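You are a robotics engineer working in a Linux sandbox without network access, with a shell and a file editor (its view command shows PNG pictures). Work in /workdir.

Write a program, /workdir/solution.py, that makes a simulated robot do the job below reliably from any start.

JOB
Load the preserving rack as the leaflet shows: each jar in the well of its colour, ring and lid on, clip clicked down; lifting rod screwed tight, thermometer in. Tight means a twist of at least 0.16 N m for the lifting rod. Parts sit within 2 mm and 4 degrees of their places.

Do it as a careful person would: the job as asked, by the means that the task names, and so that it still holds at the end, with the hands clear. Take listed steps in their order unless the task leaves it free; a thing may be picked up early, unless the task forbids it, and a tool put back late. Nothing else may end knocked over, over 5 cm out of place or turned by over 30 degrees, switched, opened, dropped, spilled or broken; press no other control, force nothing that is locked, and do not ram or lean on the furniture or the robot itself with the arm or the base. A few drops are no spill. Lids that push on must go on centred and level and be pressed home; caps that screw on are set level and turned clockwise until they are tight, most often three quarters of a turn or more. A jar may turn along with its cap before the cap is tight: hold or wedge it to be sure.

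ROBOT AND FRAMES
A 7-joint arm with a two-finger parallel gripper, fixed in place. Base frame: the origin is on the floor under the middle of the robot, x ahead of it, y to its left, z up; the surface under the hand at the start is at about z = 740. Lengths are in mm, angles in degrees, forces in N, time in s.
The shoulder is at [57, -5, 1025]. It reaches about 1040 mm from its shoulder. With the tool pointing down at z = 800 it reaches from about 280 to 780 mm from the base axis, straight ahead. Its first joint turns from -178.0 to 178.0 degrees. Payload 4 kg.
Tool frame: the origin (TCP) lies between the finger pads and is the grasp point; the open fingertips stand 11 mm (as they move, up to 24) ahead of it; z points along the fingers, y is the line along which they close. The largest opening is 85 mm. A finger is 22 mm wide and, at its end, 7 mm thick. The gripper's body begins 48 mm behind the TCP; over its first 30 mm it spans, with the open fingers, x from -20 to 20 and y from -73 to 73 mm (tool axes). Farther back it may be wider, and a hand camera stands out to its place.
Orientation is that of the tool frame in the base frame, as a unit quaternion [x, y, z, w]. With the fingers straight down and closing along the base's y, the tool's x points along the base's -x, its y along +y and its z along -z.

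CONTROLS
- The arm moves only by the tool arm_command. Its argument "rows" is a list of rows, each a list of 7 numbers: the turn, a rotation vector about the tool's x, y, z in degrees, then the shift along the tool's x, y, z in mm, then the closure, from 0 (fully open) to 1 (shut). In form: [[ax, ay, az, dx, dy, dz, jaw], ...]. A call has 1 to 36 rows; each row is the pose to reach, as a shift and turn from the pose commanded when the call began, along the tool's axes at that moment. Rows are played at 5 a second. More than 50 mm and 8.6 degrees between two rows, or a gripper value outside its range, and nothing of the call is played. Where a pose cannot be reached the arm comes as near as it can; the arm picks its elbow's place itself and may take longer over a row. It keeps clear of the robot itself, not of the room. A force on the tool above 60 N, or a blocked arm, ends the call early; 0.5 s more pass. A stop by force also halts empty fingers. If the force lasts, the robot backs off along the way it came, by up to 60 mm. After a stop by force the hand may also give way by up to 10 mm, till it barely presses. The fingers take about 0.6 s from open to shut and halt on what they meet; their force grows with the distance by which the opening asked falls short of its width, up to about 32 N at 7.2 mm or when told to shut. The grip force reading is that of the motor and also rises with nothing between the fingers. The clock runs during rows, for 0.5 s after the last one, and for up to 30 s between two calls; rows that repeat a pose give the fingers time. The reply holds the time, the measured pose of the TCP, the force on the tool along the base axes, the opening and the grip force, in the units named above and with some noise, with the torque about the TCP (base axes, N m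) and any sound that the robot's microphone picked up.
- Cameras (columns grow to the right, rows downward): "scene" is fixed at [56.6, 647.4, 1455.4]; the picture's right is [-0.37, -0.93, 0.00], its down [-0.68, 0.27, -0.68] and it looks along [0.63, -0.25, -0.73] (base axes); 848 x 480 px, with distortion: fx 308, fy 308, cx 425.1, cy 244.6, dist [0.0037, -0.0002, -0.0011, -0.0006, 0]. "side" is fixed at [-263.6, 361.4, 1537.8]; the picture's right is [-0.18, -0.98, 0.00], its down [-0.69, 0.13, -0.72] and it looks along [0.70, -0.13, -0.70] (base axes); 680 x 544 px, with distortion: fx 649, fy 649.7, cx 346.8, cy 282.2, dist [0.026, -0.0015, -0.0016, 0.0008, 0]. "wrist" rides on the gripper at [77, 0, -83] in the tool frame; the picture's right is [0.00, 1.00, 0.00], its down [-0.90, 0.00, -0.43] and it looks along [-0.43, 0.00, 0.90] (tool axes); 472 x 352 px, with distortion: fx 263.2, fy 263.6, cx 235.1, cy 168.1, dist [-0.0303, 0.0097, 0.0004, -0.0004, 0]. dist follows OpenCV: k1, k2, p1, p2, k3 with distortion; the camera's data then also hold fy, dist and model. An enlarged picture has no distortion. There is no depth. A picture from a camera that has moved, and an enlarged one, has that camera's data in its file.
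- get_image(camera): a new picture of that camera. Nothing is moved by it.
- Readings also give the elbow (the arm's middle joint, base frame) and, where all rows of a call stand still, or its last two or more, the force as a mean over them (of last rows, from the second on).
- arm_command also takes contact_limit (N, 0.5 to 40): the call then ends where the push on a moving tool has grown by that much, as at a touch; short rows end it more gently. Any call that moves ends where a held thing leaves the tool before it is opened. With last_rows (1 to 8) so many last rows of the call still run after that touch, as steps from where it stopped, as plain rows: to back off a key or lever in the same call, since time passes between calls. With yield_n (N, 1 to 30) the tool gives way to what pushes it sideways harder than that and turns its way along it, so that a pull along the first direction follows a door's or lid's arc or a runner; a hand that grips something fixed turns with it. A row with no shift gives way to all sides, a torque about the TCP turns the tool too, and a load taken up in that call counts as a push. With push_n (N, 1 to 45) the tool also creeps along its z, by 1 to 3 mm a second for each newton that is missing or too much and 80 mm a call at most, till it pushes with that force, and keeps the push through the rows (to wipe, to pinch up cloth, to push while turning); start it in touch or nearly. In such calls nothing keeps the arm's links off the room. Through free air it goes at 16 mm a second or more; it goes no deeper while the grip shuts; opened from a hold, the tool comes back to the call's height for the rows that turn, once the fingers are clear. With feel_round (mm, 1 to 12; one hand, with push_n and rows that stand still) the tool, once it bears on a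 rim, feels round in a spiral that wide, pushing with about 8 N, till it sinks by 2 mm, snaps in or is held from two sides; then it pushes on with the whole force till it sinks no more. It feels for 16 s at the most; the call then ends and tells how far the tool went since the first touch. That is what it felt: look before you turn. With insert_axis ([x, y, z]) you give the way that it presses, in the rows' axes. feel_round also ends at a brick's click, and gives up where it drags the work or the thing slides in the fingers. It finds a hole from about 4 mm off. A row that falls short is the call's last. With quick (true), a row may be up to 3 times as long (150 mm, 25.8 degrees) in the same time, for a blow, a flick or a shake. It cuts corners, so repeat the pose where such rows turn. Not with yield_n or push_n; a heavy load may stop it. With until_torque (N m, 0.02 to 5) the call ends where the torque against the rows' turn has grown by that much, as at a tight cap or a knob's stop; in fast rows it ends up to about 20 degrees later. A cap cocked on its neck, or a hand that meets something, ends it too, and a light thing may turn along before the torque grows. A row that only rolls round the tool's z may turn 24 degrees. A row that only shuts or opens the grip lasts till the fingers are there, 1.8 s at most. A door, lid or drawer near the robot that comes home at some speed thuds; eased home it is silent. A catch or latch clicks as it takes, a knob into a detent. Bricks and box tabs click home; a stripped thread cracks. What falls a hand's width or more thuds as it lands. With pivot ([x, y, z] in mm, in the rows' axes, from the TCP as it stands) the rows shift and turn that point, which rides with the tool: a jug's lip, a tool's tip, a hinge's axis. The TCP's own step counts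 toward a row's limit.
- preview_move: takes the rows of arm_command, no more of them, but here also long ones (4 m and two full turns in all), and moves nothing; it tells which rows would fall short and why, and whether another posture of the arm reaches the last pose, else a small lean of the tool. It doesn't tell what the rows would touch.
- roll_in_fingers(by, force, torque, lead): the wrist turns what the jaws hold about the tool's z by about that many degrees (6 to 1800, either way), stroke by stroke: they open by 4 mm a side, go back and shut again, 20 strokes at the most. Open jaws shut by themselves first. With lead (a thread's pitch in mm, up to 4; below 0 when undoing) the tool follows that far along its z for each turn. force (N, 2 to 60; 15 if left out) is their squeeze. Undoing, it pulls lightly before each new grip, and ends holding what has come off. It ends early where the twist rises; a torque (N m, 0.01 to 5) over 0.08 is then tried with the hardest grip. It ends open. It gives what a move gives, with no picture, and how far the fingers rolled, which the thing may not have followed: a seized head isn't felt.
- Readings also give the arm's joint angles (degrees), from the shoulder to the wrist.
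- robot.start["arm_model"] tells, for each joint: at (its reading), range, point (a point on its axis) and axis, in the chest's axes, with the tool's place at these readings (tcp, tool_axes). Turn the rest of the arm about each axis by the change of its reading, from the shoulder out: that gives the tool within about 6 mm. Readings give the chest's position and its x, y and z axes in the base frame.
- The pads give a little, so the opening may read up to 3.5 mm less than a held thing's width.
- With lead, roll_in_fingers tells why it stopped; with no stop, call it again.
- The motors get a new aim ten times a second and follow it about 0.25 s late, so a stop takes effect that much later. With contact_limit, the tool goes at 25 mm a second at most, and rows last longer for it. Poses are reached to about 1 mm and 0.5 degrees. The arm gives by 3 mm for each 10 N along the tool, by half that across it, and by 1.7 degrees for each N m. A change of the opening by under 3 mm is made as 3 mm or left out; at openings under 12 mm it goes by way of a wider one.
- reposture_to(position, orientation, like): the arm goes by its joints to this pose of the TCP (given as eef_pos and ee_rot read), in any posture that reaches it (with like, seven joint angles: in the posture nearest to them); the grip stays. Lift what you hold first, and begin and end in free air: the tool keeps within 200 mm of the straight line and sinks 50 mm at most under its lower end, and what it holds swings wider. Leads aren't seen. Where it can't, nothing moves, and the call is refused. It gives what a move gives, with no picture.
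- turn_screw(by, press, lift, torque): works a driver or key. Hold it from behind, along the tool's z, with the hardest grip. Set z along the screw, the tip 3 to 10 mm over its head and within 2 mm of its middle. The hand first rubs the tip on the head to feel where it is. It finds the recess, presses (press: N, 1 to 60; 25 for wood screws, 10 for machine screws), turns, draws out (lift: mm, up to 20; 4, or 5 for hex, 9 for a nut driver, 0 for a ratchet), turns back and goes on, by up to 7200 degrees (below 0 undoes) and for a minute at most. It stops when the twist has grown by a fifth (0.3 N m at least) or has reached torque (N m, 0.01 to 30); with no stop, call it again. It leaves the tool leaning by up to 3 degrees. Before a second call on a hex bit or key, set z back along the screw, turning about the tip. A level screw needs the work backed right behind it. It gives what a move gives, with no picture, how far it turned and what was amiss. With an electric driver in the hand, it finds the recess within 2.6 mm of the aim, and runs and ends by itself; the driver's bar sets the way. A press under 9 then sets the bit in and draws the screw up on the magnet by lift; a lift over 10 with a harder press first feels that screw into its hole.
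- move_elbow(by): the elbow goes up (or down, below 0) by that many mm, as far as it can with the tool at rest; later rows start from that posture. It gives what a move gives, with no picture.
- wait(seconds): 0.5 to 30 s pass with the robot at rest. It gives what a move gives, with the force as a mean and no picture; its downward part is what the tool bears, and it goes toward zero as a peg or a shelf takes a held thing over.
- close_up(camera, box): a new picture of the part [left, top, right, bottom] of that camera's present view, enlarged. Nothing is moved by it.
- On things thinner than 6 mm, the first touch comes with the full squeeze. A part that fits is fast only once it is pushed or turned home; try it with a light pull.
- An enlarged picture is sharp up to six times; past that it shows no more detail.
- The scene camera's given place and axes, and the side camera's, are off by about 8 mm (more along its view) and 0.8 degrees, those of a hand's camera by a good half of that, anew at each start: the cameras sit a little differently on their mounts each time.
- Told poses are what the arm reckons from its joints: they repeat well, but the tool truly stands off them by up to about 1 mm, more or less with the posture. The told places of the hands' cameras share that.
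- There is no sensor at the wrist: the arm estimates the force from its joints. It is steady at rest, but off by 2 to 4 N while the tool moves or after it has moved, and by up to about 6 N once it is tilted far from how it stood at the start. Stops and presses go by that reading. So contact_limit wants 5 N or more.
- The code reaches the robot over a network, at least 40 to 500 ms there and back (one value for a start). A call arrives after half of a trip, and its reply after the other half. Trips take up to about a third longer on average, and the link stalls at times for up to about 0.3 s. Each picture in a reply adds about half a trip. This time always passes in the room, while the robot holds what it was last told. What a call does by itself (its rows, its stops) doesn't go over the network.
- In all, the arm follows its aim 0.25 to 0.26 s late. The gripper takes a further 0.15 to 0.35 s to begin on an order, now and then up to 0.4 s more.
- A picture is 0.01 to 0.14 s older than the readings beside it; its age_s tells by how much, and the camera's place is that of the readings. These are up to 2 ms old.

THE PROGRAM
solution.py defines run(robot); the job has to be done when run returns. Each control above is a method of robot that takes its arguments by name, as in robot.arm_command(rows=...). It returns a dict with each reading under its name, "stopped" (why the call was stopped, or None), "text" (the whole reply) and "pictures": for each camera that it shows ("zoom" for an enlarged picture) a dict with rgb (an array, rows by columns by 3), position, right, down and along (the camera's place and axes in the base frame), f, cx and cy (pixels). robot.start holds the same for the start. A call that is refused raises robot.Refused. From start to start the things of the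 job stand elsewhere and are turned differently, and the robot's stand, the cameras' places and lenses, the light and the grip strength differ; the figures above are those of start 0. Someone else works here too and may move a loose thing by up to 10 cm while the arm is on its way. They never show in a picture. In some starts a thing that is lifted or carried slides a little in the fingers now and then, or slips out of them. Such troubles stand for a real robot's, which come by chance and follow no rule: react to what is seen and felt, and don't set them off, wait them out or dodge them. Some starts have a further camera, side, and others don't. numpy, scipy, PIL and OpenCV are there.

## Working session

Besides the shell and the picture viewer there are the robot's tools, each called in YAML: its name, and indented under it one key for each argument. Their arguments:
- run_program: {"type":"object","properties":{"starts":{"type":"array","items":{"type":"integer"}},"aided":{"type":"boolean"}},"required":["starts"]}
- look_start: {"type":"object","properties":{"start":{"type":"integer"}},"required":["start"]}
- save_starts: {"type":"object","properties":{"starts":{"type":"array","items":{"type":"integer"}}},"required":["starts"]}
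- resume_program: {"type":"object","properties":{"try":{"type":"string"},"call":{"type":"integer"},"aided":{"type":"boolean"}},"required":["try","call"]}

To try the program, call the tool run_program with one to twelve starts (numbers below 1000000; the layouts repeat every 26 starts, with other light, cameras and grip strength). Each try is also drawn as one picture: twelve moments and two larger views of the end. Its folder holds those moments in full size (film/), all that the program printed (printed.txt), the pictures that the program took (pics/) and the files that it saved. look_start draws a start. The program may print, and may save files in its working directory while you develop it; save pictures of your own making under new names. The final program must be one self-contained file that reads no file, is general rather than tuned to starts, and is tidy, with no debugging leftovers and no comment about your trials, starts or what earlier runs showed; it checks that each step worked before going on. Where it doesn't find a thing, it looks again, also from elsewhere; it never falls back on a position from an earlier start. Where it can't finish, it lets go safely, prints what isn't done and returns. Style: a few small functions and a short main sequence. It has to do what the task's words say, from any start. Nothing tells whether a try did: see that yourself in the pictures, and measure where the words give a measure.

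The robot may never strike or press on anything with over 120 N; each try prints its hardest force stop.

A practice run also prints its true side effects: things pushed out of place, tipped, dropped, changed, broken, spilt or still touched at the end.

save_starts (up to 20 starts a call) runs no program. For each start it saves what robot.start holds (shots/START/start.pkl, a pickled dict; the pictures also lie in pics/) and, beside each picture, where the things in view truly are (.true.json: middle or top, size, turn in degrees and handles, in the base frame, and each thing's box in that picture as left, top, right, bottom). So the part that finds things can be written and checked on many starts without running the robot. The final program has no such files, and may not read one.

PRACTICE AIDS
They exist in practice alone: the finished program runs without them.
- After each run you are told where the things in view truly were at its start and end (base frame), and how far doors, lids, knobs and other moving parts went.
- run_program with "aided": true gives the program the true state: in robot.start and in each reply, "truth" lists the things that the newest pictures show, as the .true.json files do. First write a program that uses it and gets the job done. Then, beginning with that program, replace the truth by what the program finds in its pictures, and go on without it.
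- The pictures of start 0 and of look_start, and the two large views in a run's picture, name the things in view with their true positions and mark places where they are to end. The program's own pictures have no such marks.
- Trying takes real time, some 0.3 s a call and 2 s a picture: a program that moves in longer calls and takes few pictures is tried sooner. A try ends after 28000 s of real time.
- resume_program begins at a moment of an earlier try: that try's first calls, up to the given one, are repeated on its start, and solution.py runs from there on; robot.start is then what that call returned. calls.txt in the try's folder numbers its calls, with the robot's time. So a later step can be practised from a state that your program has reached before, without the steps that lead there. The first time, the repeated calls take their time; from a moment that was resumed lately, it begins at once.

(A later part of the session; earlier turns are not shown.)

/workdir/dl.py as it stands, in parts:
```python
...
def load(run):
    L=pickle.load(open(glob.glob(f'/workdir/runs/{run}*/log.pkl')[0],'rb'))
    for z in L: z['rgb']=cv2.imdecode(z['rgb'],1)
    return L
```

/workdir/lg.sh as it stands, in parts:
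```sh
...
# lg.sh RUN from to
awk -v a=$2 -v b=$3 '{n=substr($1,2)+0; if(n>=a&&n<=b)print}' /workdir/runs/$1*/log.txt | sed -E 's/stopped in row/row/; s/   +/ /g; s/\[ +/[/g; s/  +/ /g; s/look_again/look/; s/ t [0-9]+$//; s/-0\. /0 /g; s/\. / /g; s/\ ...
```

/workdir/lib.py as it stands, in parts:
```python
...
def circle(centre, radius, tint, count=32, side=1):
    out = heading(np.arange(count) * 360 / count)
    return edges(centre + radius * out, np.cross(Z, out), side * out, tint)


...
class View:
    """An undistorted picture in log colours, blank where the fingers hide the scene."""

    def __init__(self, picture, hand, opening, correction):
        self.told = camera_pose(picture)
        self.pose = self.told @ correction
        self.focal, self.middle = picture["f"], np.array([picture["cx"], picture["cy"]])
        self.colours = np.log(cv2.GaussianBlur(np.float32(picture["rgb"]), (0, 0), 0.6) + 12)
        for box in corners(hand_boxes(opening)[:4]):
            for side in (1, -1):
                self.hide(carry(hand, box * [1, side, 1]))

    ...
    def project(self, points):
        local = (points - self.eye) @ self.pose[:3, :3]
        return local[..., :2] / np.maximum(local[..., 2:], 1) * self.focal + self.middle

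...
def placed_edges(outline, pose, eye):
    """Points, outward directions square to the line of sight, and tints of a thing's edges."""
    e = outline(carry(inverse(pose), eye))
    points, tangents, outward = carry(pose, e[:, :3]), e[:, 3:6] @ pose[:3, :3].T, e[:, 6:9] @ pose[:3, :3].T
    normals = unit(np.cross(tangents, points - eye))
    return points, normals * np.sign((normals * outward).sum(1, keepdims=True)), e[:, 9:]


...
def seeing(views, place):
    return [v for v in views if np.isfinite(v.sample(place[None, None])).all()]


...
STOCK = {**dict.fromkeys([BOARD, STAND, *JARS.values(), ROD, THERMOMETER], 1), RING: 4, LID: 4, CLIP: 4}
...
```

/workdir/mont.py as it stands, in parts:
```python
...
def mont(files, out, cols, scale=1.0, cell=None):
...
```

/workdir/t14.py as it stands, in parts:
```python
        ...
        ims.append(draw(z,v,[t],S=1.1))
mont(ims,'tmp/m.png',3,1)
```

run_program:
  starts: [11,13,14,15,16,17,18,19,20,21]
  aided: true

```text
start 11: the program ran to its end; ended at 2336 s after 1983 calls; force stops 0; side effects: none; picture: runs/031_start11/film.png
truly, at the start (base frame, mm): preserving rack middle [434.0, 280.0, 766.0], turned -45.0 degrees; green baby food jar middle [236.0, 308.0, 772.0], turned -51.0 degrees; rubber sealing ring middle [281.0, 568.0, 756.0], turned 41.0 degrees; glass jar lid middle [545.0, 40.0, 746.0], turned -101.0 degrees; orange baby food jar middle [200.0, 397.0, 772.0], turned 3.0 degrees; rubber sealing ring middle [343.0, 496.0, 756.0], turned 41.0 degrees; glass jar lid middle [705.0, -111.0, 746.0], turned 114.0 degrees; yellow baby food jar middle [109.0, 527.0, 772.0], turned -11.0 degrees; rubber sealing ring middle [346.0, 624.0, 756.0], turned 41.0 degrees;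 glass jar lid middle [522.0, 154.0, 746.0], turned -128.0 degrees; purple baby food jar middle [301.0, 359.0, 772.0], turned -45.0 degrees; rubber sealing ring middle [408.0, 552.0, 756.0], turned 41.0 degrees; glass jar lid middle [780.0, -25.0, 746.0], turned -177.0 degrees; preserving thermometer middle [900.0, 299.0, 752.0], turned 60.0 degrees; spring clip middle [639.0, 12.0, 748.0], turned -153.0 degrees; spring clip middle [667.0, 275.0, 748.0], turned 71.0 degrees
truly, at the end (base frame, mm): preserving rack middle [435.0, 280.0, 766.0], turned -45.0 degrees; green baby food jar middle [367.0, 280.0, 779.0], turned -76.0 degrees; rubber sealing ring middle [438.0, 350.0, 804.0], turned 135.0 degrees; glass jar lid middle [433.0, 213.0, 811.0], turned -26.0 degrees; orange baby food jar middle [434.0, 213.0, 779.0], turned -57.0 degrees; rubber sealing ring middle [430.0, 209.0, 804.0], turned -45.0 degrees; glass jar lid middle [435.0, 346.0, 811.0], turned 162.0 degrees; yellow baby food jar middle [502.0, 281.0, 779.0], turned -27.0 degrees; rubber sealing ring middle [506.0, 285.0, 804.0], turned 135.0 degrees; glass jar lid middle [367.0, 279.0, 811.0], turned -98.0 degrees; purple baby food jar middle [435.0, 347.0, 779.0], turned -60.0 degrees; rubber sealing ring middle [363.0, 276.0, 804.0], turned -43.0 degrees; glass jar lid middle [501.0, 280.0, 811.0], turned -147.0 degrees; preserving thermometer middle [900.0, 299.0, 752.0], turned 60.0 degrees; spring clip middle [434.0, 213.0, 810.0], turned 135.0 degrees; spring clip middle [367.0, 280.0, 810.0], turned -44.0 degrees
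[418] seat_clip: the clip did not arrive
[508] seat_clip: the clip did not arrive
[806] seat_clip: the place to set it down is not free
[1042] seat_clip: no clip was found
[1278] seat_clip: no clip was found
[1514] seat_clip: no clip was found
[1747] seat_clip: no clip was found
[1983] seat_clip: no clip was found
[1983] TROUBLE gave up

start 13: the program ran to its end; ended at 1228 s after 816 calls; force stops 0; side effects: none; picture: runs/031_start13/film.png
truly, at the start (base frame, mm): preserving rack middle [548.0, 104.0, 766.0], turned 2.0 degrees; green baby food jar middle [378.0, 276.0, 772.0], turned 68.0 degrees; rubber sealing ring middle [543.0, 433.0, 756.0], turned 9.0 degrees; glass jar lid middle [379.0, 37.0, 746.0], turned -135.0 degrees; orange baby food jar middle [317.0, 361.0, 772.0], turned -97.0 degrees; rubber sealing ring middle [557.0, 339.0, 756.0], turned 9.0 degrees; glass jar lid middle [560.0, -71.0, 746.0], turned 134.0 degrees; yellow baby food jar middle [436.0, 499.0, 772.0], turned -168.0 degrees; rubber sealing ring middle [628.0, 446.0, 756.0], turned 9.0 degrees; glass jar lid middle [394.0, -138.0, 746.0], turned -2.0 degrees; purple baby food jar middle [334.0, 122.0, 772.0], turned -176.0 degrees; rubber sealing ring middle [642.0, 352.0, 756.0], turned 9.0 degrees; glass jar lid middle [398.0, -283.0, 746.0], turned -5.0 degrees; preserving thermometer middle [684.0, -71.0, 752.0], turned 96.0 degrees; spring clip middle [480.0, -254.0, 748.0], turned 174.0 degrees; spring clip middle [564.0, -150.0, 748.0], turned 6.0 degrees
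truly, at the end (base frame, mm): preserving rack middle [548.0, 104.0, 766.0], turned 2.0 degrees; green baby food jar middle [501.0, 56.0, 779.0], turned 56.0 degrees; rubber sealing ring middle [498.0, 154.0, 804.0], turned -178.0 degrees; glass jar lid middle [595.0, 59.0, 811.0], turned -133.0 degrees; orange baby food jar middle [595.0, 59.0, 779.0], turned -154.0 degrees; rubber sealing ring middle [596.0, 54.0, 804.0], turned 2.0 degrees; glass jar lid middle [592.0, 154.0, 811.0], turned 165.0 degrees; yellow baby food jar middle [592.0, 153.0, 779.0], turned 100.0 degrees; rubber sealing ring middle [592.0, 158.0, 804.0], turned -178.0 degrees; glass jar lid middle [501.0, 55.0, 811.0], turned 30.0 degrees; purple baby food jar middle [498.0, 149.0, 779.0], turned -175.0 degrees; rubber sealing ring middle [501.0, 50.0, 804.0], turned 2.0 degrees; glass jar lid middle [498.0, 150.0, 811.0], turned 55.0 degrees; preserving thermometer middle [545.0, 191.0, 803.0], turned 29.0 degrees; spring clip middle [595.0, 59.0, 810.0], turned -178.0 degrees; spring clip middle [501.0, 56.0, 810.0], turned 2.0 degrees
[159] seat_jar: the orange jar did not come up
[478] seat_lid: the fingers missed the lid

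start 14: the program ran to its end; ended at 2253 s after 1633 calls; force stops 0; side effects: none; picture: runs/031_start14/film.png
truly, at the start (base frame, mm): preserving rack middle [495.0, 354.0, 766.0], turned -45.0 degrees; green baby food jar middle [323.0, 291.0, 772.0], turned 6.0 degrees; rubber sealing ring middle [327.0, 577.0, 756.0], turned 47.0 degrees; glass jar lid middle [501.0, 136.0, 746.0], turned -15.0 degrees; orange baby food jar middle [332.0, 408.0, 772.0], turned -120.0 degrees; rubber sealing ring middle [396.0, 512.0, 756.0], turned 47.0 degrees; glass jar lid middle [546.0, 50.0, 746.0], turned -56.0 degrees; yellow baby food jar middle [214.0, 658.0, 772.0], turned -18.0 degrees; rubber sealing ring middle [386.0, 640.0, 756.0], turned 47.0 degrees; glass jar lid middle [405.0, 212.0, 746.0], turned -30.0 degrees; purple baby food jar middle [253.0, 509.0, 772.0], turned -131.0 degrees; rubber sealing ring middle [455.0, 575.0, 756.0], turned 47.0 degrees; glass jar lid middle [687.0, 106.0, 746.0], turned 77.0 degrees; preserving thermometer middle [889.0, 308.0, 755.0], turned -70.0 degrees; spring clip middle [745.0, 45.0, 748.0], turned 46.0 degrees; spring clip middle [741.0, 393.0, 748.0], turned 135.0 degrees
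truly, at the end (base frame, mm): preserving rack middle [495.0, 354.0, 766.0], turned -45.0 degrees; green baby food jar middle [429.0, 354.0, 779.0], turned 6.0 degrees; rubber sealing ring middle [498.0, 424.0, 804.0], turned 136.0 degrees; glass jar lid middle [429.0, 354.0, 811.0], turned 15.0 degrees; orange baby food jar middle [494.0, 287.0, 779.0], turned -166.0 degrees; rubber sealing ring middle [490.0, 283.0, 804.0], turned -46.0 degrees; glass jar lid middle [494.0, 420.0, 811.0], turned -40.0 degrees; yellow baby food jar middle [561.0, 354.0, 779.0], turned -4.0 degrees; rubber sealing ring middle [565.0, 358.0, 804.0], turned 135.0 degrees; glass jar lid middle [494.0, 287.0, 811.0], turned -30.0 degrees; purple baby food jar middle [494.0, 420.0, 779.0], turned -167.0 degrees; rubber sealing ring middle [425.0, 350.0, 804.0], turned -45.0 degrees; glass jar lid middle [562.0, 354.0, 811.0], turned 92.0 degrees; preserving thermometer middle [889.0, 308.0, 755.0], turned -70.0 degrees; spring clip middle [494.0, 420.0, 810.0], turned 135.0 degrees; spring clip middle [561.0, 354.0, 810.0], turned 135.0 degrees
[240] seat_clip: the clip did not arrive
[321] seat_clip: the clip did not arrive
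[424] seat_clip: the clip does not go over the lid
[565] seat_ring: no room for the hand at the ring
[718] seat_lid: the lid does not go on
[1013] seat_rod: the lifting rod is not where it should be
[1122] seat_thermometer: the thermometer is not where it should be
[1196] seat_thermometer: the thermometer is not where it should be
[1267] seat_thermometer: the thermometer is not where it should be
[1413] seat_thermometer: the thermometer is not where it should be
[1484] seat_thermometer: the thermometer is not where it should be
[1633] seat_thermometer: the thermometer is not where it should be
[1633] TROUBLE gave up

start 15: the program ran to its end; ended at 1119 s after 714 calls; force stops 0; side effects: none; picture: runs/031_start15/film.png
truly, at the start (base frame, mm): preserving rack middle [339.0, 291.0, 766.0], turned -40.0 degrees; green baby food jar middle [74.0, 500.0, 772.0], turned -126.0 degrees; rubber sealing ring middle [239.0, 628.0, 756.0], turned 51.0 degrees; glass jar lid middle [474.0, 47.0, 746.0], turned 94.0 degrees; orange baby food jar middle [452.0, 436.0, 772.0], turned -134.0 degrees; rubber sealing ring middle [313.0, 569.0, 756.0], turned 51.0 degrees; glass jar lid middle [620.0, -20.0, 746.0], turned 56.0 degrees; yellow baby food jar middle [97.0, 596.0, 772.0], turned -30.0 degrees; rubber sealing ring middle [293.0, 695.0, 756.0], turned 51.0 degrees; glass jar lid middle [642.0, 194.0, 746.0], turned -127.0 degrees; purple baby food jar middle [435.0, 534.0, 772.0], turned 27.0 degrees; rubber sealing ring middle [367.0, 636.0, 756.0], turned 51.0 degrees; glass jar lid middle [738.0, 122.0, 746.0], turned 73.0 degrees; preserving thermometer middle [506.0, 175.0, 752.0], turned -174.0 degrees; spring clip middle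 [657.0, 66.0, 748.0], turned -175.0 degrees; spring clip middle [553.0, 324.0, 748.0], turned 30.0 degrees
truly, at the end (base frame, mm): preserving rack middle [339.0, 291.0, 766.0], turned -40.0 degrees; green baby food jar middle [273.0, 284.0, 779.0], turned 177.0 degrees; rubber sealing ring middle [407.0, 302.0, 804.0], turned 139.0 degrees; glass jar lid middle [345.0, 225.0, 811.0], turned 130.0 degrees; orange baby food jar middle [345.0, 224.0, 779.0], turned -173.0 degrees; rubber sealing ring middle [341.0, 221.0, 804.0], turned -39.0 degrees; glass jar lid middle [274.0, 284.0, 811.0], turned 121.0 degrees; yellow baby food jar middle [404.0, 297.0, 779.0], turned -40.0 degrees; rubber sealing ring middle [336.0, 361.0, 804.0], turned 140.0 degrees; glass jar lid middle [332.0, 356.0, 811.0], turned -91.0 degrees; purple baby food jar middle [333.0, 356.0, 779.0], turned 18.0 degrees; rubber sealing ring middle [270.0, 280.0, 804.0], turned -40.0 degrees; glass jar lid middle [404.0, 297.0, 811.0], turned 108.0 degrees; preserving thermometer middle [394.0, 359.0, 803.0], turned -114.0 degrees; spring clip middle [273.0, 284.0, 810.0], turned -40.0 degrees; spring clip middle [345.0, 224.0, 810.0], turned -40.0 degrees
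[137] seat_jar: the fingers missed the green jar

start 16: the program ran to its end; ended at 1135 s after 1079 calls; force stops 0; side effects: none; picture: runs/031_start16/film.png
truly, at the start (base frame, mm): preserving rack middle [566.0, 283.0, 766.0], turned -45.0 degrees; green baby food jar middle [393.0, 349.0, 772.0], turned 10.0 degrees; rubber sealing ring middle [382.0, 534.0, 756.0], turned 35.0 degrees; glass jar lid middle [551.0, 74.0, 746.0], turned -17.0 degrees; orange baby food jar middle [354.0, 254.0, 772.0], turned 57.0 degrees; rubber sealing ring middle [437.0, 456.0, 756.0], turned 35.0 degrees; glass jar lid middle [652.0, 134.0, 746.0], turned -135.0 degrees; yellow baby food jar middle [251.0, 400.0, 772.0], turned 102.0 degrees; rubber sealing ring middle [453.0, 583.0, 756.0], turned 35.0 degrees; glass jar lid middle [857.0, 22.0, 746.0], turned 43.0 degrees; purple baby food jar middle [415.0, 195.0, 772.0], turned -154.0 degrees; rubber sealing ring middle [507.0, 505.0, 756.0], turned 35.0 degrees; glass jar lid middle [758.0, 45.0, 746.0], turned 177.0 degrees; preserving thermometer middle [903.0, 234.0, 756.0], turned -109.0 degrees; spring clip middle [794.0, 125.0, 748.0], turned -28.0 degrees; spring clip middle [678.0, -24.0, 748.0], turned 16.0 degrees
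truly, at the end (base frame, mm): preserving rack middle [566.0, 283.0, 766.0], turned -45.0 degrees; green baby food jar middle [498.0, 283.0, 779.0], turned -5.0 degrees; rubber sealing ring middle [382.0, 534.0, 756.0], turned 35.0 degrees; glass jar lid middle [551.0, 74.0, 746.0], turned -17.0 degrees; orange baby food jar middle [565.0, 217.0, 779.0], turned 27.0 degrees; rubber sealing ring middle [437.0, 456.0, 756.0], turned 35.0 degrees; glass jar lid middle [652.0, 134.0, 746.0], turned -135.0 degrees; yellow baby food jar middle [547.0, 302.0, 795.0], turned -5.0 degrees; rubber sealing ring middle [453.0, 583.0, 756.0], turned 35.0 degrees; glass jar lid middle [857.0, 22.0, 746.0], turned 43.0 degrees; purple baby food jar middle [567.0, 351.0, 780.0], turned -147.0 degrees; rubber sealing ring middle [507.0, 505.0, 756.0], turned 35.0 degrees; glass jar lid middle [758.0, 45.0, 746.0], turned 177.0 degrees; preserving thermometer middle [903.0, 234.0, 756.0], turned -109.0 degrees; spring clip middle [794.0, 125.0, 748.0], turned -28.0 degrees; spring clip middle [678.0, -24.0, 748.0], turned 16.0 degrees
[160] seat_jar: the yellow jar did not come up
[241] seat_jar: the yellow jar did not arrive
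[446] seat_jar: no yellow jar was found
[661] seat_jar: no yellow jar was found
[873] seat_jar: no yellow jar was found
[1079] seat_jar: no yellow jar was found
[1079] TROUBLE gave up

start 17: the program ran to its end; ended at 1186 s after 1099 calls; force stops 0; side effects: none; picture: runs/031_start17/film.png
truly, at the start (base frame, mm): preserving rack middle [519.0, -163.0, 766.0], turned -89.0 degrees; green baby food jar middle [390.0, 107.0, 772.0], turned 86.0 degrees; rubber sealing ring middle [530.0, 107.0, 756.0], turned 1.0 degrees; glass jar lid middle [357.0, -549.0, 746.0], turned 82.0 degrees; orange baby food jar middle [340.0, 22.0, 772.0], turned 69.0 degrees; rubber sealing ring middle [532.0, 12.0, 756.0], turned 1.0 degrees; glass jar lid middle [293.0, -295.0, 746.0], turned 115.0 degrees; yellow baby food jar middle [459.0, 228.0, 772.0], turned 72.0 degrees; rubber sealing ring middle [616.0, 109.0, 756.0], turned 1.0 degrees; glass jar lid middle [469.0, -608.0, 746.0], turned 162.0 degrees; purple baby food jar middle [748.0, 136.0, 772.0], turned 130.0 degrees; rubber sealing ring middle [618.0, 14.0, 756.0], turned 1.0 degrees; glass jar lid middle [612.0, -359.0, 746.0], turned -87.0 degrees; preserving thermometer middle [674.0, -621.0, 752.0], turned -10.0 degrees; spring clip middle [345.0, -79.0, 748.0], turned -53.0 degrees; spring clip middle [559.0, -498.0, 748.0], turned 118.0 degrees
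truly, at the end (base frame, mm): preserving rack middle [519.0, -163.0, 766.0], turned -89.0 degrees; green baby food jar middle [471.0, -115.0, 779.0], turned 57.0 degrees; rubber sealing ring middle [572.0, -115.0, 804.0], turned 90.0 degrees; glass jar lid middle [471.0, -115.0, 811.0], turned 128.0 degrees; orange baby food jar middle [473.0, -210.0, 779.0], turned 40.0 degrees; rubber sealing ring middle [466.0, -116.0, 804.0], turned -88.0 degrees; glass jar lid middle [473.0, -210.0, 811.0], turned 145.0 degrees; yellow baby food jar middle [566.0, -209.0, 779.0], turned 72.0 degrees; rubber sealing ring middle [572.0, -209.0, 804.0], turned 91.0 degrees; glass jar lid middle [566.0, -209.0, 811.0], turned -152.0 degrees; purple baby food jar middle [566.0, -115.0, 779.0], turned 100.0 degrees; rubber sealing ring middle [467.0, -211.0, 804.0], turned -90.0 degrees; glass jar lid middle [565.0, -114.0, 811.0], turned -72.0 degrees; preserving thermometer middle [472.0, -378.0, 752.0], turned -54.0 degrees; spring clip middle [471.0, -115.0, 810.0], turned -90.0 degrees; spring clip middle [566.0, -209.0, 810.0], turned 91.0 degrees
[674] seat_rod: no lifting rod can be taken
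[751] seat_rod: no lifting rod can be taken
[850] seat_rod: no free way for the arm
[930] seat_rod: no lifting rod can be taken
[1016] seat_rod: no lifting rod can be taken
[1099] seat_rod: no lifting rod can be taken
[1099] TROUBLE gave up

start 18: the program ran to its end; ended at 1287 s after 1019 calls; force stops 0; side effects: none; picture: runs/031_start18/film.png
truly, at the start (base frame, mm): preserving rack middle [569.0, 201.0, 766.0], turned -50.0 degrees; green baby food jar middle [270.0, 426.0, 772.0], turned 172.0 degrees; rubber sealing ring middle [424.0, 453.0, 756.0], turned 44.0 degrees; glass jar lid middle [380.0, 155.0, 746.0], turned 22.0 degrees; orange baby food jar middle [196.0, 372.0, 772.0], turned -70.0 degrees; rubber sealing ring middle [490.0, 385.0, 756.0], turned 44.0 degrees; glass jar lid middle [816.0, -48.0, 746.0], turned 160.0 degrees; yellow baby food jar middle [253.0, 280.0, 772.0], turned 132.0 degrees; rubber sealing ring middle [486.0, 513.0, 756.0], turned 44.0 degrees; glass jar lid middle [600.0, -28.0, 746.0], turned -20.0 degrees; purple baby food jar middle [368.0, 295.0, 772.0], turned -140.0 degrees; rubber sealing ring middle [552.0, 445.0, 756.0], turned 44.0 degrees; glass jar lid middle [443.0, 77.0, 746.0], turned 8.0 degrees; preserving thermometer middle [720.0, -115.0, 752.0], turned 5.0 degrees; spring clip middle [731.0, 270.0, 748.0], turned -67.0 degrees; spring clip middle [883.0, 12.0, 748.0], turned -36.0 degrees
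truly, at the end (base frame, mm): preserving rack middle [569.0, 201.0, 766.0], turned -50.0 degrees; green baby food jar middle [502.0, 207.0, 779.0], turned 137.0 degrees; rubber sealing ring middle [580.0, 271.0, 804.0], turned 130.0 degrees; glass jar lid middle [563.0, 136.0, 811.0], turned 17.0 degrees; orange baby food jar middle [563.0, 136.0, 779.0], turned -135.0 degrees; rubber sealing ring middle [498.0, 203.0, 804.0], turned -50.0 degrees; glass jar lid middle [636.0, 196.0, 811.0], turned -175.0 degrees; yellow baby food jar middle [635.0, 196.0, 779.0], turned 142.0 degrees; rubber sealing ring middle [639.0, 200.0, 804.0], turned 130.0 degrees; glass jar lid middle [576.0, 268.0, 811.0], turned 5.0 degrees; purple baby food jar middle [575.0, 268.0, 779.0], turned -157.0 degrees; rubber sealing ring middle [560.0, 132.0, 804.0], turned -49.0 degrees; glass jar lid middle [502.0, 207.0, 811.0], turned 19.0 degrees; preserving thermometer middle [720.0, -115.0, 752.0], turned 5.0 degrees; spring clip middle [635.0, 196.0, 810.0], turned 130.0 degrees; spring clip middle [502.0, 207.0, 810.0], turned 130.0 degrees
[110] seat_jar: the purple jar is not where it should be
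[625] seat_rod: no room for the hand at the lifting rod
[705] seat_rod: no room for the hand at the lifting rod
[779] seat_rod: no room for the hand at the lifting rod
[856] seat_rod: no room for the hand at the lifting rod
[945] seat_rod: no room for the hand at the lifting rod
[1019] seat_rod: no room for the hand at the lifting rod
[1019] TROUBLE gave up

start 19: the program ran to its end; ended at 1304 s after 820 calls; force stops 0; side effects: none; picture: runs/031_start19/film.png
truly, at the start (base frame, mm): preserving rack middle [460.0, 232.0, 766.0], turned -91.0 degrees; green baby food jar middle [362.0, 705.0, 772.0], turned -72.0 degrees; rubber sealing ring middle [465.0, 522.0, 756.0], turned 0.0 degrees; glass jar lid middle [286.0, 142.0, 746.0], turned -155.0 degrees; orange baby food jar middle [286.0, 396.0, 772.0], turned 87.0 degrees; rubber sealing ring middle [465.0, 427.0, 756.0], turned 0.0 degrees; glass jar lid middle [302.0, 27.0, 746.0], turned -95.0 degrees; yellow baby food jar middle [372.0, 530.0, 772.0], turned -4.0 degrees; rubber sealing ring middle [551.0, 521.0, 756.0], turned 0.0 degrees; glass jar lid middle [518.0, 80.0, 746.0], turned 179.0 degrees; purple baby food jar middle [370.0, 443.0, 772.0], turned 156.0 degrees; rubber sealing ring middle [551.0, 426.0, 756.0], turned 0.0 degrees; glass jar lid middle [483.0, -58.0, 746.0], turned 81.0 degrees; preserving thermometer middle [421.0, -164.0, 752.0], turned -102.0 degrees; spring clip middle [274.0, -157.0, 748.0], turned -69.0 degrees; spring clip middle [281.0, 301.0, 748.0], turned -152.0 degrees
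truly, at the end (base frame, mm): preserving rack middle [460.0, 232.0, 766.0], turned -91.0 degrees; green baby food jar middle [413.0, 278.0, 779.0], turned -103.0 degrees; rubber sealing ring middle [513.0, 277.0, 804.0], turned 90.0 degrees; glass jar lid middle [412.0, 184.0, 811.0], turned -167.0 degrees; orange baby food jar middle [412.0, 184.0, 779.0], turned 57.0 degrees; rubber sealing ring middle [406.0, 184.0, 804.0], turned -90.0 degrees; glass jar lid middle [505.0, 183.0, 811.0], turned -142.0 degrees; yellow baby food jar middle [506.0, 183.0, 779.0], turned -34.0 degrees; rubber sealing ring middle [512.0, 183.0, 804.0], turned 90.0 degrees; glass jar lid middle [507.0, 277.0, 811.0], turned -152.0 degrees; purple baby food jar middle [508.0, 277.0, 779.0], turned 96.0 degrees; rubber sealing ring middle [407.0, 278.0, 804.0], turned -90.0 degrees; glass jar lid middle [413.0, 278.0, 811.0], turned 125.0 degrees; preserving thermometer middle [547.0, 232.0, 803.0], turned -139.0 degrees; spring clip middle [508.0, 277.0, 810.0], turned -91.0 degrees; spring clip middle [412.0, 184.0, 810.0], turned 90.0 degrees
[468] seat_clip: the clip did not come up
[572] seat_clip: the clip did not come up

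start 20: the program ran to its end; ended at 1233 s after 649 calls; force stops 0; side effects: none; picture: runs/031_start20/film.png
truly, at the start (base frame, mm): preserving rack middle [496.0, -213.0, 766.0], turned -90.0 degrees; green baby food jar middle [361.0, -24.0, 772.0], turned 97.0 degrees; rubber sealing ring middle [539.0, 51.0, 756.0], turned 0.0 degrees; glass jar lid middle [554.0, -597.0, 746.0], turned 85.0 degrees; orange baby food jar middle [336.0, -254.0, 772.0], turned -2.0 degrees; rubber sealing ring middle [539.0, -44.0, 756.0], turned 0.0 degrees; glass jar lid middle [361.0, -605.0, 746.0], turned -95.0 degrees; yellow baby food jar middle [509.0, 189.0, 772.0], turned 168.0 degrees; rubber sealing ring middle [625.0, 51.0, 756.0], turned 0.0 degrees; glass jar lid middle [319.0, -125.0, 746.0], turned -145.0 degrees; purple baby food jar middle [409.0, 121.0, 772.0], turned 89.0 degrees; rubber sealing ring middle [625.0, -44.0, 756.0], turned 0.0 degrees; glass jar lid middle [335.0, -366.0, 746.0], turned 78.0 degrees; preserving thermometer middle [522.0, -613.0, 752.0], turned 174.0 degrees; spring clip middle [735.0, -478.0, 748.0], turned 88.0 degrees; spring clip middle [559.0, -490.0, 748.0], turned 9.0 degrees
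truly, at the end (base frame, mm): preserving rack middle [496.0, -213.0, 766.0], turned -90.0 degrees; green baby food jar middle [449.0, -165.0, 779.0], turned 67.0 degrees; rubber sealing ring middle [548.0, -166.0, 804.0], turned 89.0 degrees; glass jar lid middle [543.0, -260.0, 811.0], turned 99.0 degrees; orange baby food jar middle [449.0, -259.0, 779.0], turned 13.0 degrees; rubber sealing ring middle [443.0, -259.0, 804.0], turned -89.0 degrees; glass jar lid middle [544.0, -166.0, 811.0], turned -51.0 degrees; yellow baby food jar middle [543.0, -261.0, 779.0], turned 168.0 degrees; rubber sealing ring middle [549.0, -261.0, 804.0], turned 89.0 degrees; glass jar lid middle [448.0, -259.0, 811.0], turned -145.0 degrees; purple baby food jar middle [543.0, -166.0, 779.0], turned 43.0 degrees; rubber sealing ring middle [444.0, -166.0, 804.0], turned -90.0 degrees; glass jar lid middle [449.0, -165.0, 811.0], turned 108.0 degrees; preserving thermometer middle [583.0, -215.0, 803.0], turned -42.0 degrees; spring clip middle [543.0, -261.0, 810.0], turned 89.0 degrees; spring clip middle [543.0, -166.0, 810.0], turned 90.0 degrees

start 21: the program ran to its end; ended at 1430 s after 747 calls; force stops 0; side effects: none; picture: runs/031_start21/film.png
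truly, at the start (base frame, mm): preserving rack middle [535.0, 114.0, 766.0], turned -83.0 degrees; green baby food jar middle [337.0, 91.0, 772.0], turned -77.0 degrees; rubber sealing ring middle [554.0, 395.0, 756.0], turned 4.0 degrees; glass jar lid middle [570.0, -179.0, 746.0], turned 174.0 degrees; orange baby food jar middle [434.0, 441.0, 772.0], turned 174.0 degrees; rubber sealing ring middle [561.0, 300.0, 756.0], turned 4.0 degrees; glass jar lid middle [457.0, -168.0, 746.0], turned 5.0 degrees; yellow baby food jar middle [519.0, 517.0, 772.0], turned 87.0 degrees; rubber sealing ring middle [640.0, 401.0, 756.0], turned 4.0 degrees; glass jar lid middle [545.0, -283.0, 746.0], turned -15.0 degrees; purple baby food jar middle [424.0, 331.0, 772.0], turned 130.0 degrees; rubber sealing ring middle [647.0, 306.0, 756.0], turned 4.0 degrees; glass jar lid middle [376.0, -299.0, 746.0], turned -179.0 degrees; preserving thermometer middle [451.0, -68.0, 752.0], turned -104.0 degrees; spring clip middle [328.0, -17.0, 748.0], turned 3.0 degrees; spring clip middle [578.0, -69.0, 748.0], turned 65.0 degrees
truly, at the end (base frame, mm): preserving rack middle [535.0, 114.0, 766.0], turned -83.0 degrees; green baby food jar middle [481.0, 154.0, 779.0], turned -71.0 degrees; rubber sealing ring middle [581.0, 168.0, 804.0], turned 98.0 degrees; glass jar lid middle [576.0, 168.0, 811.0], turned -149.0 degrees; orange baby food jar middle [494.0, 62.0, 779.0], turned 106.0 degrees; rubber sealing ring middle [488.0, 61.0, 804.0], turned -83.0 degrees; glass jar lid middle [495.0, 62.0, 811.0], turned 42.0 degrees; yellow baby food jar middle [587.0, 73.0, 779.0], turned 79.0 degrees; rubber sealing ring middle [593.0, 73.0, 804.0], turned 97.0 degrees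; glass jar lid middle [587.0, 73.0, 811.0], turned 21.0 degrees; purple baby food jar middle [576.0, 167.0, 779.0], turned 110.0 degrees; rubber sealing ring middle [477.0, 154.0, 804.0], turned -83.0 degrees; glass jar lid middle [482.0, 154.0, 811.0], turned -112.0 degrees; preserving thermometer middle [622.0, 126.0, 803.0], turned -146.0 degrees; spring clip middle [481.0, 154.0, 810.0], turned -83.0 degrees; spring clip middle [494.0, 62.0, 810.0], turned -83.0 degrees
[122] seat_jar: the purple jar is not where it should be
```

```bash
cd /workdir; for f in runs/031*/log.txt; do awk -v f=${f:9:7} '/approach/{a=$3" "$(NF-4)} /width/{w=$1} /left the tool/{print f, a, w, $0}' $f; done | sed 's/stopped in//; s/the held thing left the tool//' | cut -c1-170; for x in "13 159" "16 160" "16 241" "11 806" "14 424" "14 565" "14 718"; do set -- $x; echo "== $x"; grep -B9 "^\[$2\] !!" runs/031_start$1/log.txt | grep -v preview| cut -c1-200 | tail -7; done
```

```text
start11 clip 76 [416] [418]    arm_ [637.9, -40.4, 809.6] F [1.6, 0.5, 0.8] w 0.0  row 29:   
start11 clip 32 [506] [508]    arm_ [639.1, 14.9, 908.9] F [2.1, 1.7, -0.5] w 0.0  row 4:  heard: thud 
start11 clip 70.28259055871538 [802] [805]    arm_ [669.7, -57.0, 779.7] F [-0.2, 2.6, -0.7] w 0.0  row 3:   
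start13 orange 74 [143] [159]    arm_ [317.8, 360.8, 836.9] F [-1.4, -0.8, -1.2] w 0.0  row 5:   
start14 clip 32 [238] [240]    arm_ [315.5, 415.1, 910.4] F [1.7, -0.7, -2.8] w 0.0  row 7:  heard: thud 
start14 clip 32 [319] [321]    arm_ [417.2, 357.7, 909.9] F [0.5, -0.1, -1.4] w 0.0  row 14:   
start16 yellow 74 [144] [160]    arm_ [251.9, 400.3, 860.0] F [0.9, 0.1, -0.3] w 27.3  row 7:   
start16 yellow 74 [239] [266]    arm_ [553.1, 89.8, 1049.7] F [1.6, 0.7, -0.3] w 5.9  row 5:  heard: thud 
start19 clip 76 [453] [468]    arm_ [466.4, -302.1, 802.9] F [-1.6, -0.1, -1.5] w 30.4  row 5:   
start19 clip 32 [556] [572]    arm_ [470.9, -293.7, 837.5] F [-0.8, -0.7, -1.9] w 0.0  row 5:   
== 13 159
[149]   lower [446.   7. 800.   0.  -0.  25.] err [ 0.7 -0.1  0. ] [-0.1 -0.  -0.2]
[151] STEP 2 seat_jar orange
[151] approach orange jar polar [444.  55. 792.  -0.  -0.   5.] open 74 cost 0.0 t 250
[154]   look_again #43 orange jar m 0.75 d [ 0.7 -1.6  0. ] [0. 0. 0.] [318.1 360.3 740. ] yaw 0.0 tilt 0.0 TRUE [317.0, 361.0, 772.0] yaw -97.0 tilt 0 z [740.0, 804.0]
[154]   look_again #43 orange jar m 0.69 d [-0.1  0.2  0. ] [0. 0. 0.] [317.9 360.5 740. ] yaw 0.0 tilt 0.0 
[159]    arm_ [317.8, 360.8, 836.9] F [-1.4, -0.8, -1.2] w 0.0 stopped in row 5: the held thing left the tool  
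[159] !! seat_jar: the orange jar did not come up
== 16 160
[150]   lower [550.  23. 799.   0.  -0.  -8.] err [ 0.9  1.  -0. ] [-0.1  0.1  0.1]
[152] STEP 3 seat_jar yellow
[152] approach yellow jar polar [444.  64. 792.   0.   0.  -4.] open 74 cost 0.0 t 266
[155]   look_again #40 yellow jar m 0.72 d [0.1 0.2 0. ] [0. 0. 0.] [251.6 400.6 740. ] yaw 0.0 tilt 0.0 TRUE [251.0, 400.0, 772.0] yaw 102.0 tilt 0 z [740.0, 804.0]
[155]   look_again #40 yellow jar m 0.78 d [-0. -0.  0.] [0. 0. 0.] [251.6 400.6 740. ] yaw 0.0 tilt 0.0 
[160]    arm_ [251.9, 400.3, 860.0] F [0.9, 0.1, -0.3] w 27.3 stopped in row 7: the held thing left the tool  
[160] !! seat_jar: the yellow jar did not come up
== 16 241
[231]   found lid True 551,75:0.94 758,45:0.93 856,22:0.93 652,134:0.89
[231]   found clip True 794,126:0.94 736,204:0.92 947,114:0.90 678,-24:0.89
[231] approach yellow jar polar [444.  68. 792.  -0.  -0.   7.] open 74 cost 0.0 t 389
[234]   look_again #64 yellow jar m 0.71 d [0.2 0.3 0. ] [0. 0. 0.] [225.4 412.1 740. ] yaw 0.0 tilt 0.0 TRUE [225.0, 412.0, 772.0] yaw 106.0 tilt 0 z [740.0, 804.0]
[234]   look_again #64 yellow jar m 0.81 d [-0.  -0.1  0. ] [0. 0. 0.] [225.4 412.  740. ] yaw 0.0 tilt 0.0 
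[239]   width 43.8
[241] !! seat_jar: the yellow jar did not arrive
== 11 806
[797]   look_again #193 clip m 0.92 d [-0.2  0.4  0. ] [-0.  -0.  -0.2] [863.1  58.1 748. ] yaw 5.6 tilt 90.0 
[797]   look_again #193 clip m 0.93 d [ 0.1 -0.1  0. ] [-0. -0. -0.] [863.2  58.  748. ] yaw 5.6 tilt 90.0 
[802]   width 57.0
[805]    arm_ [669.7, -57.0, 779.7] F [-0.2, 2.6, -0.7] w 0.0 stopped in row 3: the held thing left the tool  
[806]    arm_ [670.3, -57.2, 777.2] F [-0.8, 1.3, -0.3] w 0.0 stopped in row 1: TOUCH  
[806]   lower [612.  -5. 765. -26. -23. -48.] err [ 0.6  0.2 11.8] [0.1 0.1 0.1]
[806] !! seat_clip: the place to set it down is not free
== 14 424
[410] approach clip polar [529.  78. 794.  -0.  -0.   0.] open 32 cost 0.0 t 510
[413]   look_again #101 clip m 0.97 d [0.7 0.  0. ] [ 0.  0. -0.] [165.8 519.4 759. ] yaw 78.4 tilt 0.0 
[418]   width 16.0
[421]   rackcheck #102 n 118 plain 0.98
[424]    arm_ [495.2, 287.0, 850.6] F [0.9, -0.1, -0.6] w 16.0 stopped in row 2: TOUCH  
[424]   lower [521.  33. 845.   0.   0. -79.] err [ 0.2 -0.1  5.3] [-0.   0.   0.1]
[424] !! seat_clip: the clip does not go over the lid
== 14 565
[562]   slide_ring #134 ring board m 0.94 d [-4.7 -0.2  0. ] [0.  0.  0.5] [394.  573.1 740. ] yaw 137.5 tilt 0.0 
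[562]   slide_ring #134 ring m 0.91 d [ 4.4 -0.3  0. ] [0.  0.  1.2] [384.9 639.9 755. ] yaw -43.0 tilt 0.0 TRUE [390.0, 635.0, 756.0] yaw 47.0 tilt 0 z [755.0, 757.0]
[562]   slide_ring #134 ring m 0.99 d [-0.1  0.3  0. ] [0.  0.  0.1] [416.9 493.3 755. ] yaw -43.4 tilt 0.0 TRUE [421.0, 489.0, 756.0] yaw 47.0 tilt 0 z [755.0, 757.0]
[562] approach ring polar [605.  50. 772.  -0.  -0.  86.] open 19 cost 0.0 t 647
[565]   look_again #135 ring m 0.77 d [ 0.8 -0.3  0. ] [0.  0.  0.1] [417.3 492.5 755. ] yaw -43.3 tilt 0.0 TRUE [421.0, 489.0, 756.0] yaw 47.0 tilt 0 z [755.0, 757.0]
[565]   look_again #135 ring m 0.81 d [-0.1  0.1 -0. ] [ 0.   0.  -0.1] [417.2 492.6 755. ] yaw -43.3 tilt 0.0 
[565] !! seat_ring: no room for the hand at the ring
== 14 718
[707]   look_again #172 lid m 0.93 d [-0.6 -0.3  0. ] [0. 0. 0.] [545.8  49.9 740. ] yaw 0.0 tilt 0.0 TRUE [546.0, 50.0, 746.0] yaw -56.0 tilt 0 z [740.0, 752.0]
[707]   look_again #172 lid m 0.91 d [0.2 0.  0. ] [0. 0. 0.] [546.   49.9 740. ] yaw 0.0 tilt 0.0 
[712]   width 54.0
[715]   rackcheck #173 n 104 plain 0.99
[718]    arm_ [495.3, 420.7, 833.6] F [2.2, -0.8, -0.3] w 52.8 stopped in row 1: TOUCH  
[718]   lower [605.  44. 829.  -0.  -0. -14.] err [0.7 0.2 4.7] [-0.  -0.1 -0.1]
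[718] !! seat_lid: the lid does not go on
```

View /workdir/runs/031_start16/film.png

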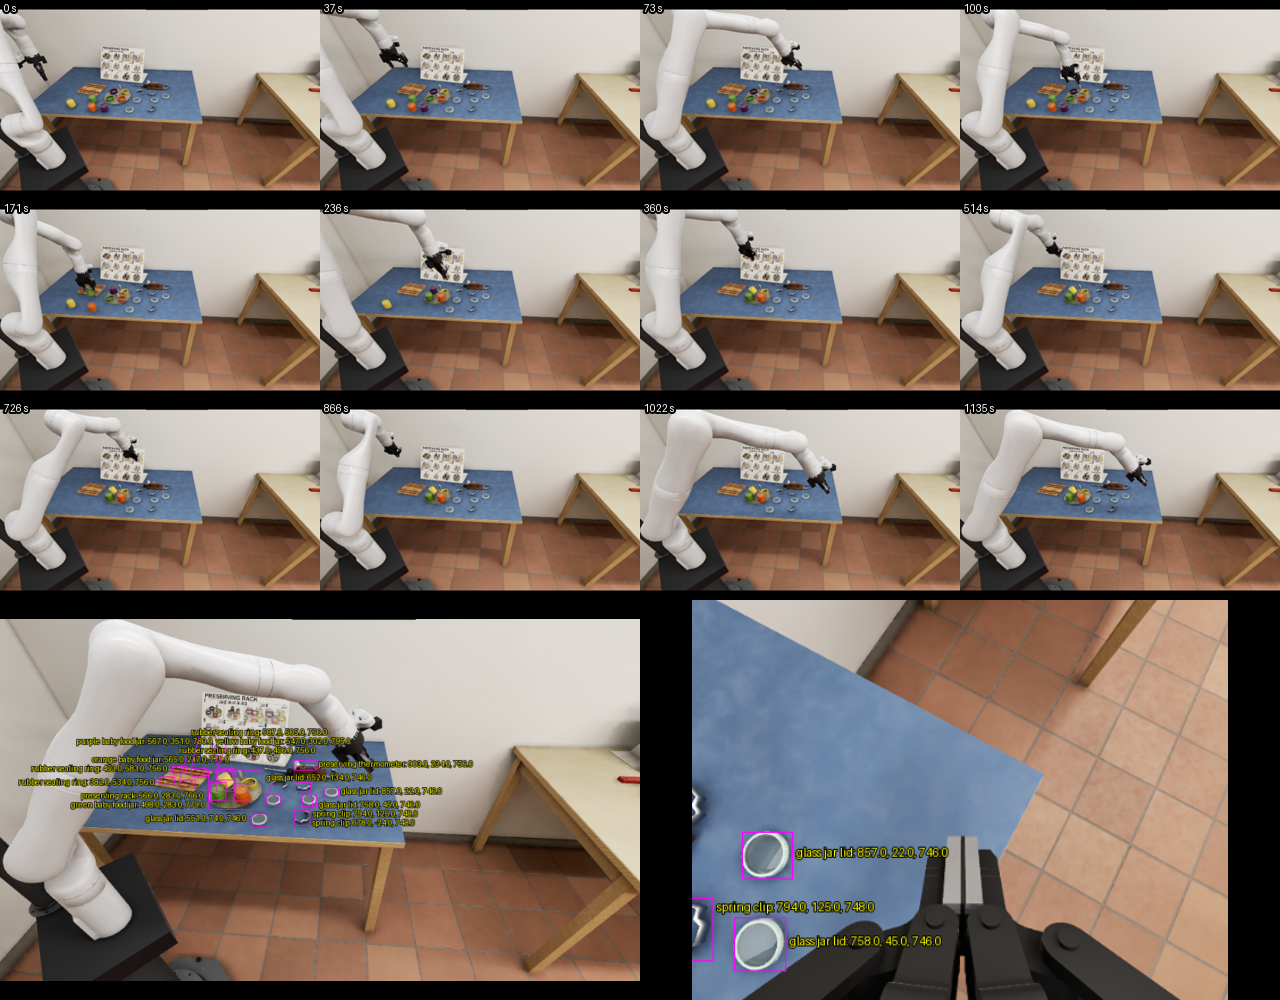

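```bash
cd /workdir; cat > t15.py <<'P'
"t15.py RUN x y [from_call] : survey views that show a place"
import sys; from vz import *; from dl import *; import lib
ims=[]
for spec in sys.argv[1:]:
  r,x,y,c,n=spec.split(','); L=load(r); p=np.array([float(x),float(y),750]); k=0
  for z in L:
    if z['call']>int(c) and k<int(n):
        v=View(z,z['tool'],z['width'],z['correction'])
        u=v.project(p)
        if seeing([v],p) and 40<u[0]<430 and 40<u[1]<310:
            s=110*v.focal/np.linalg.norm(v.eye-p)
            im=cv2.getRectSubPix(np.ascontiguousarray(z['rgb'][:,:,::-1]),(int(2*s),int(2*s)),tuple(map(float,u)))
            im=cv2.resize(im,(380,380),interpolation=cv2.INTER_CUBIC); k+=1
            for nm,p0,p1,m in z['fits'][:1]:
                K={k.name:k for k in STOCK}[nm]
                for q in v.project(placed_edges(K.outline,p0,v.eye)[0]): cv2.circle(im,tuple(np.int32((q-u)*190/s+190)),1,(0,255,255),-1)
            cv2.putText(im,f"{r} {z['call']} {z['name']}",(4,16),0,.5,(0,255,255),1); ims.append(im)
mont(ims,'tmp/m.png',4,1)
P
python t15.py 031_start11,660,-70,810,2 031_start14,870,290,1060,2 031_start17,600,-560,600,2 031_start18,860,130,560,2; for x in "14 1122" "14 1013" "17 674" "18 625"; do set -- $x; echo "== $x"; grep -B12 "^\[$2\] !!" runs/031_start$1/log.txt | grep -v preview| cut -c1-200 | tail -5; done; grep -h "found lifting" runs/031_start1[78]/log.txt | head -4;  grep "lifting rod \[" runs/031_start1[478]/log.txt | head -3;  grep -h "thermometer \[" runs/031_start1[4]/log.txt | head -1
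```

```text
== 14 1122
[1117]    roll [495.5, 353.2, 885.1] F [0.9, -2.2, -0.3] w 46.0 the twist at the wrist rose to the torque asked for fingers rolled: 683.0 | strokes: 6 [48.8, 42.6, 18.8, 75.6, -14.5, 64.4, -105.8]
[1119] STEP 17 seat_thermometer
[1119] approach thermometer polar [858.  20. 781.   0. -27.   1.] open 18 cost 1.1 t 1165
[1122]   look_again #245 thermometer m 0.25 d [ 0.3 -0.3 -0. ] [ 0.  -0.   0.2] [840.3 289.7 769. ] yaw -158.9 tilt 76.9 TRUE [889.0, 308.0, 755.0] yaw -70.0 tilt 76 z [720.0, 791.0]
[1122] !! seat_thermometer: the thermometer is not where it should be
== 14 1013
[1008]    arm_ [648.1, 144.6, 772.2] F [-1.3, -3.3, -0.7] w 8.0 stopped in row 1: TOUCH  
[1008]   lower [606.  14. 771.   2.   0.  93.] err [ 0.  -0.7  0.8] [ 0.3 -0.3  0.4]
[1010] approach lifting rod polar [605.  18. 767. -45.   1. -91.] open 47 cost 0.0 t 1006
[1013]   look_again #218 lifting rod m 0.17 d [2.4 8.1 0. ] [-0. -0.  6.] [631.2 173.  755.8] yaw 112.7 tilt 84.5 
[1013] !! seat_rod: the lifting rod is not where it should be
== 17 674
[674]   found ring board True 574,55:0.96
[674]   found stand True 656,-489:0.87
[674]   found lifting rod True 783,-495:0.90
[674]   found thermometer True 435,-411:0.85
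[674] !! seat_rod: no lifting rod can be taken
== 18 625
[622] STEP 16 seat_rod
[622] approach lifting rod polar [885.  13. 775.  22. -36.  69.] open 43 cost 3.6 t 685
[625]   look_again #118 lifting rod m 0.75 d [-0.3  1.   0. ] [-0.  -0.  -0.1] [929.1 204.7 758.4] yaw 75.7 tilt 85.6 
[625]   look_again #118 lifting rod m 0.78 d [ 0.9 -1.8 -3.4] [ 0.   1.3 -0.6] [931.1 205.2 754.9] yaw 75.1 tilt 86.9 
[625] !! seat_rod: no room for the hand at the lifting rod
[674]   found lifting rod True 783,-495:0.90
[751]   found lifting rod True 784,-495:0.97
[846]   found lifting rod True 784,-494:0.93
[930]   found lifting rod True 784,-496:0.94
runs/031_start14/log.txt:[101]   lifting rod [573.4 237.3 755.7] yaw 105.0 tilt 86.1 m 0.90 v4 
runs/031_start17/log.txt:[122]   lifting rod [ 763.5 -551.2  754.2] yaw -138.4 tilt 84.2 m 0.97 v2 
runs/031_start18/log.txt:[107]   lifting rod [930.6 205.5 756.4] yaw 74.6 tilt 89.3 m 0.86 v2 
[101]   thermometer [840.7 290.  768.7] yaw -159.1 tilt 76.7 m 0.59 v4 TRUE [889.0, 308.0, 755.0]
```

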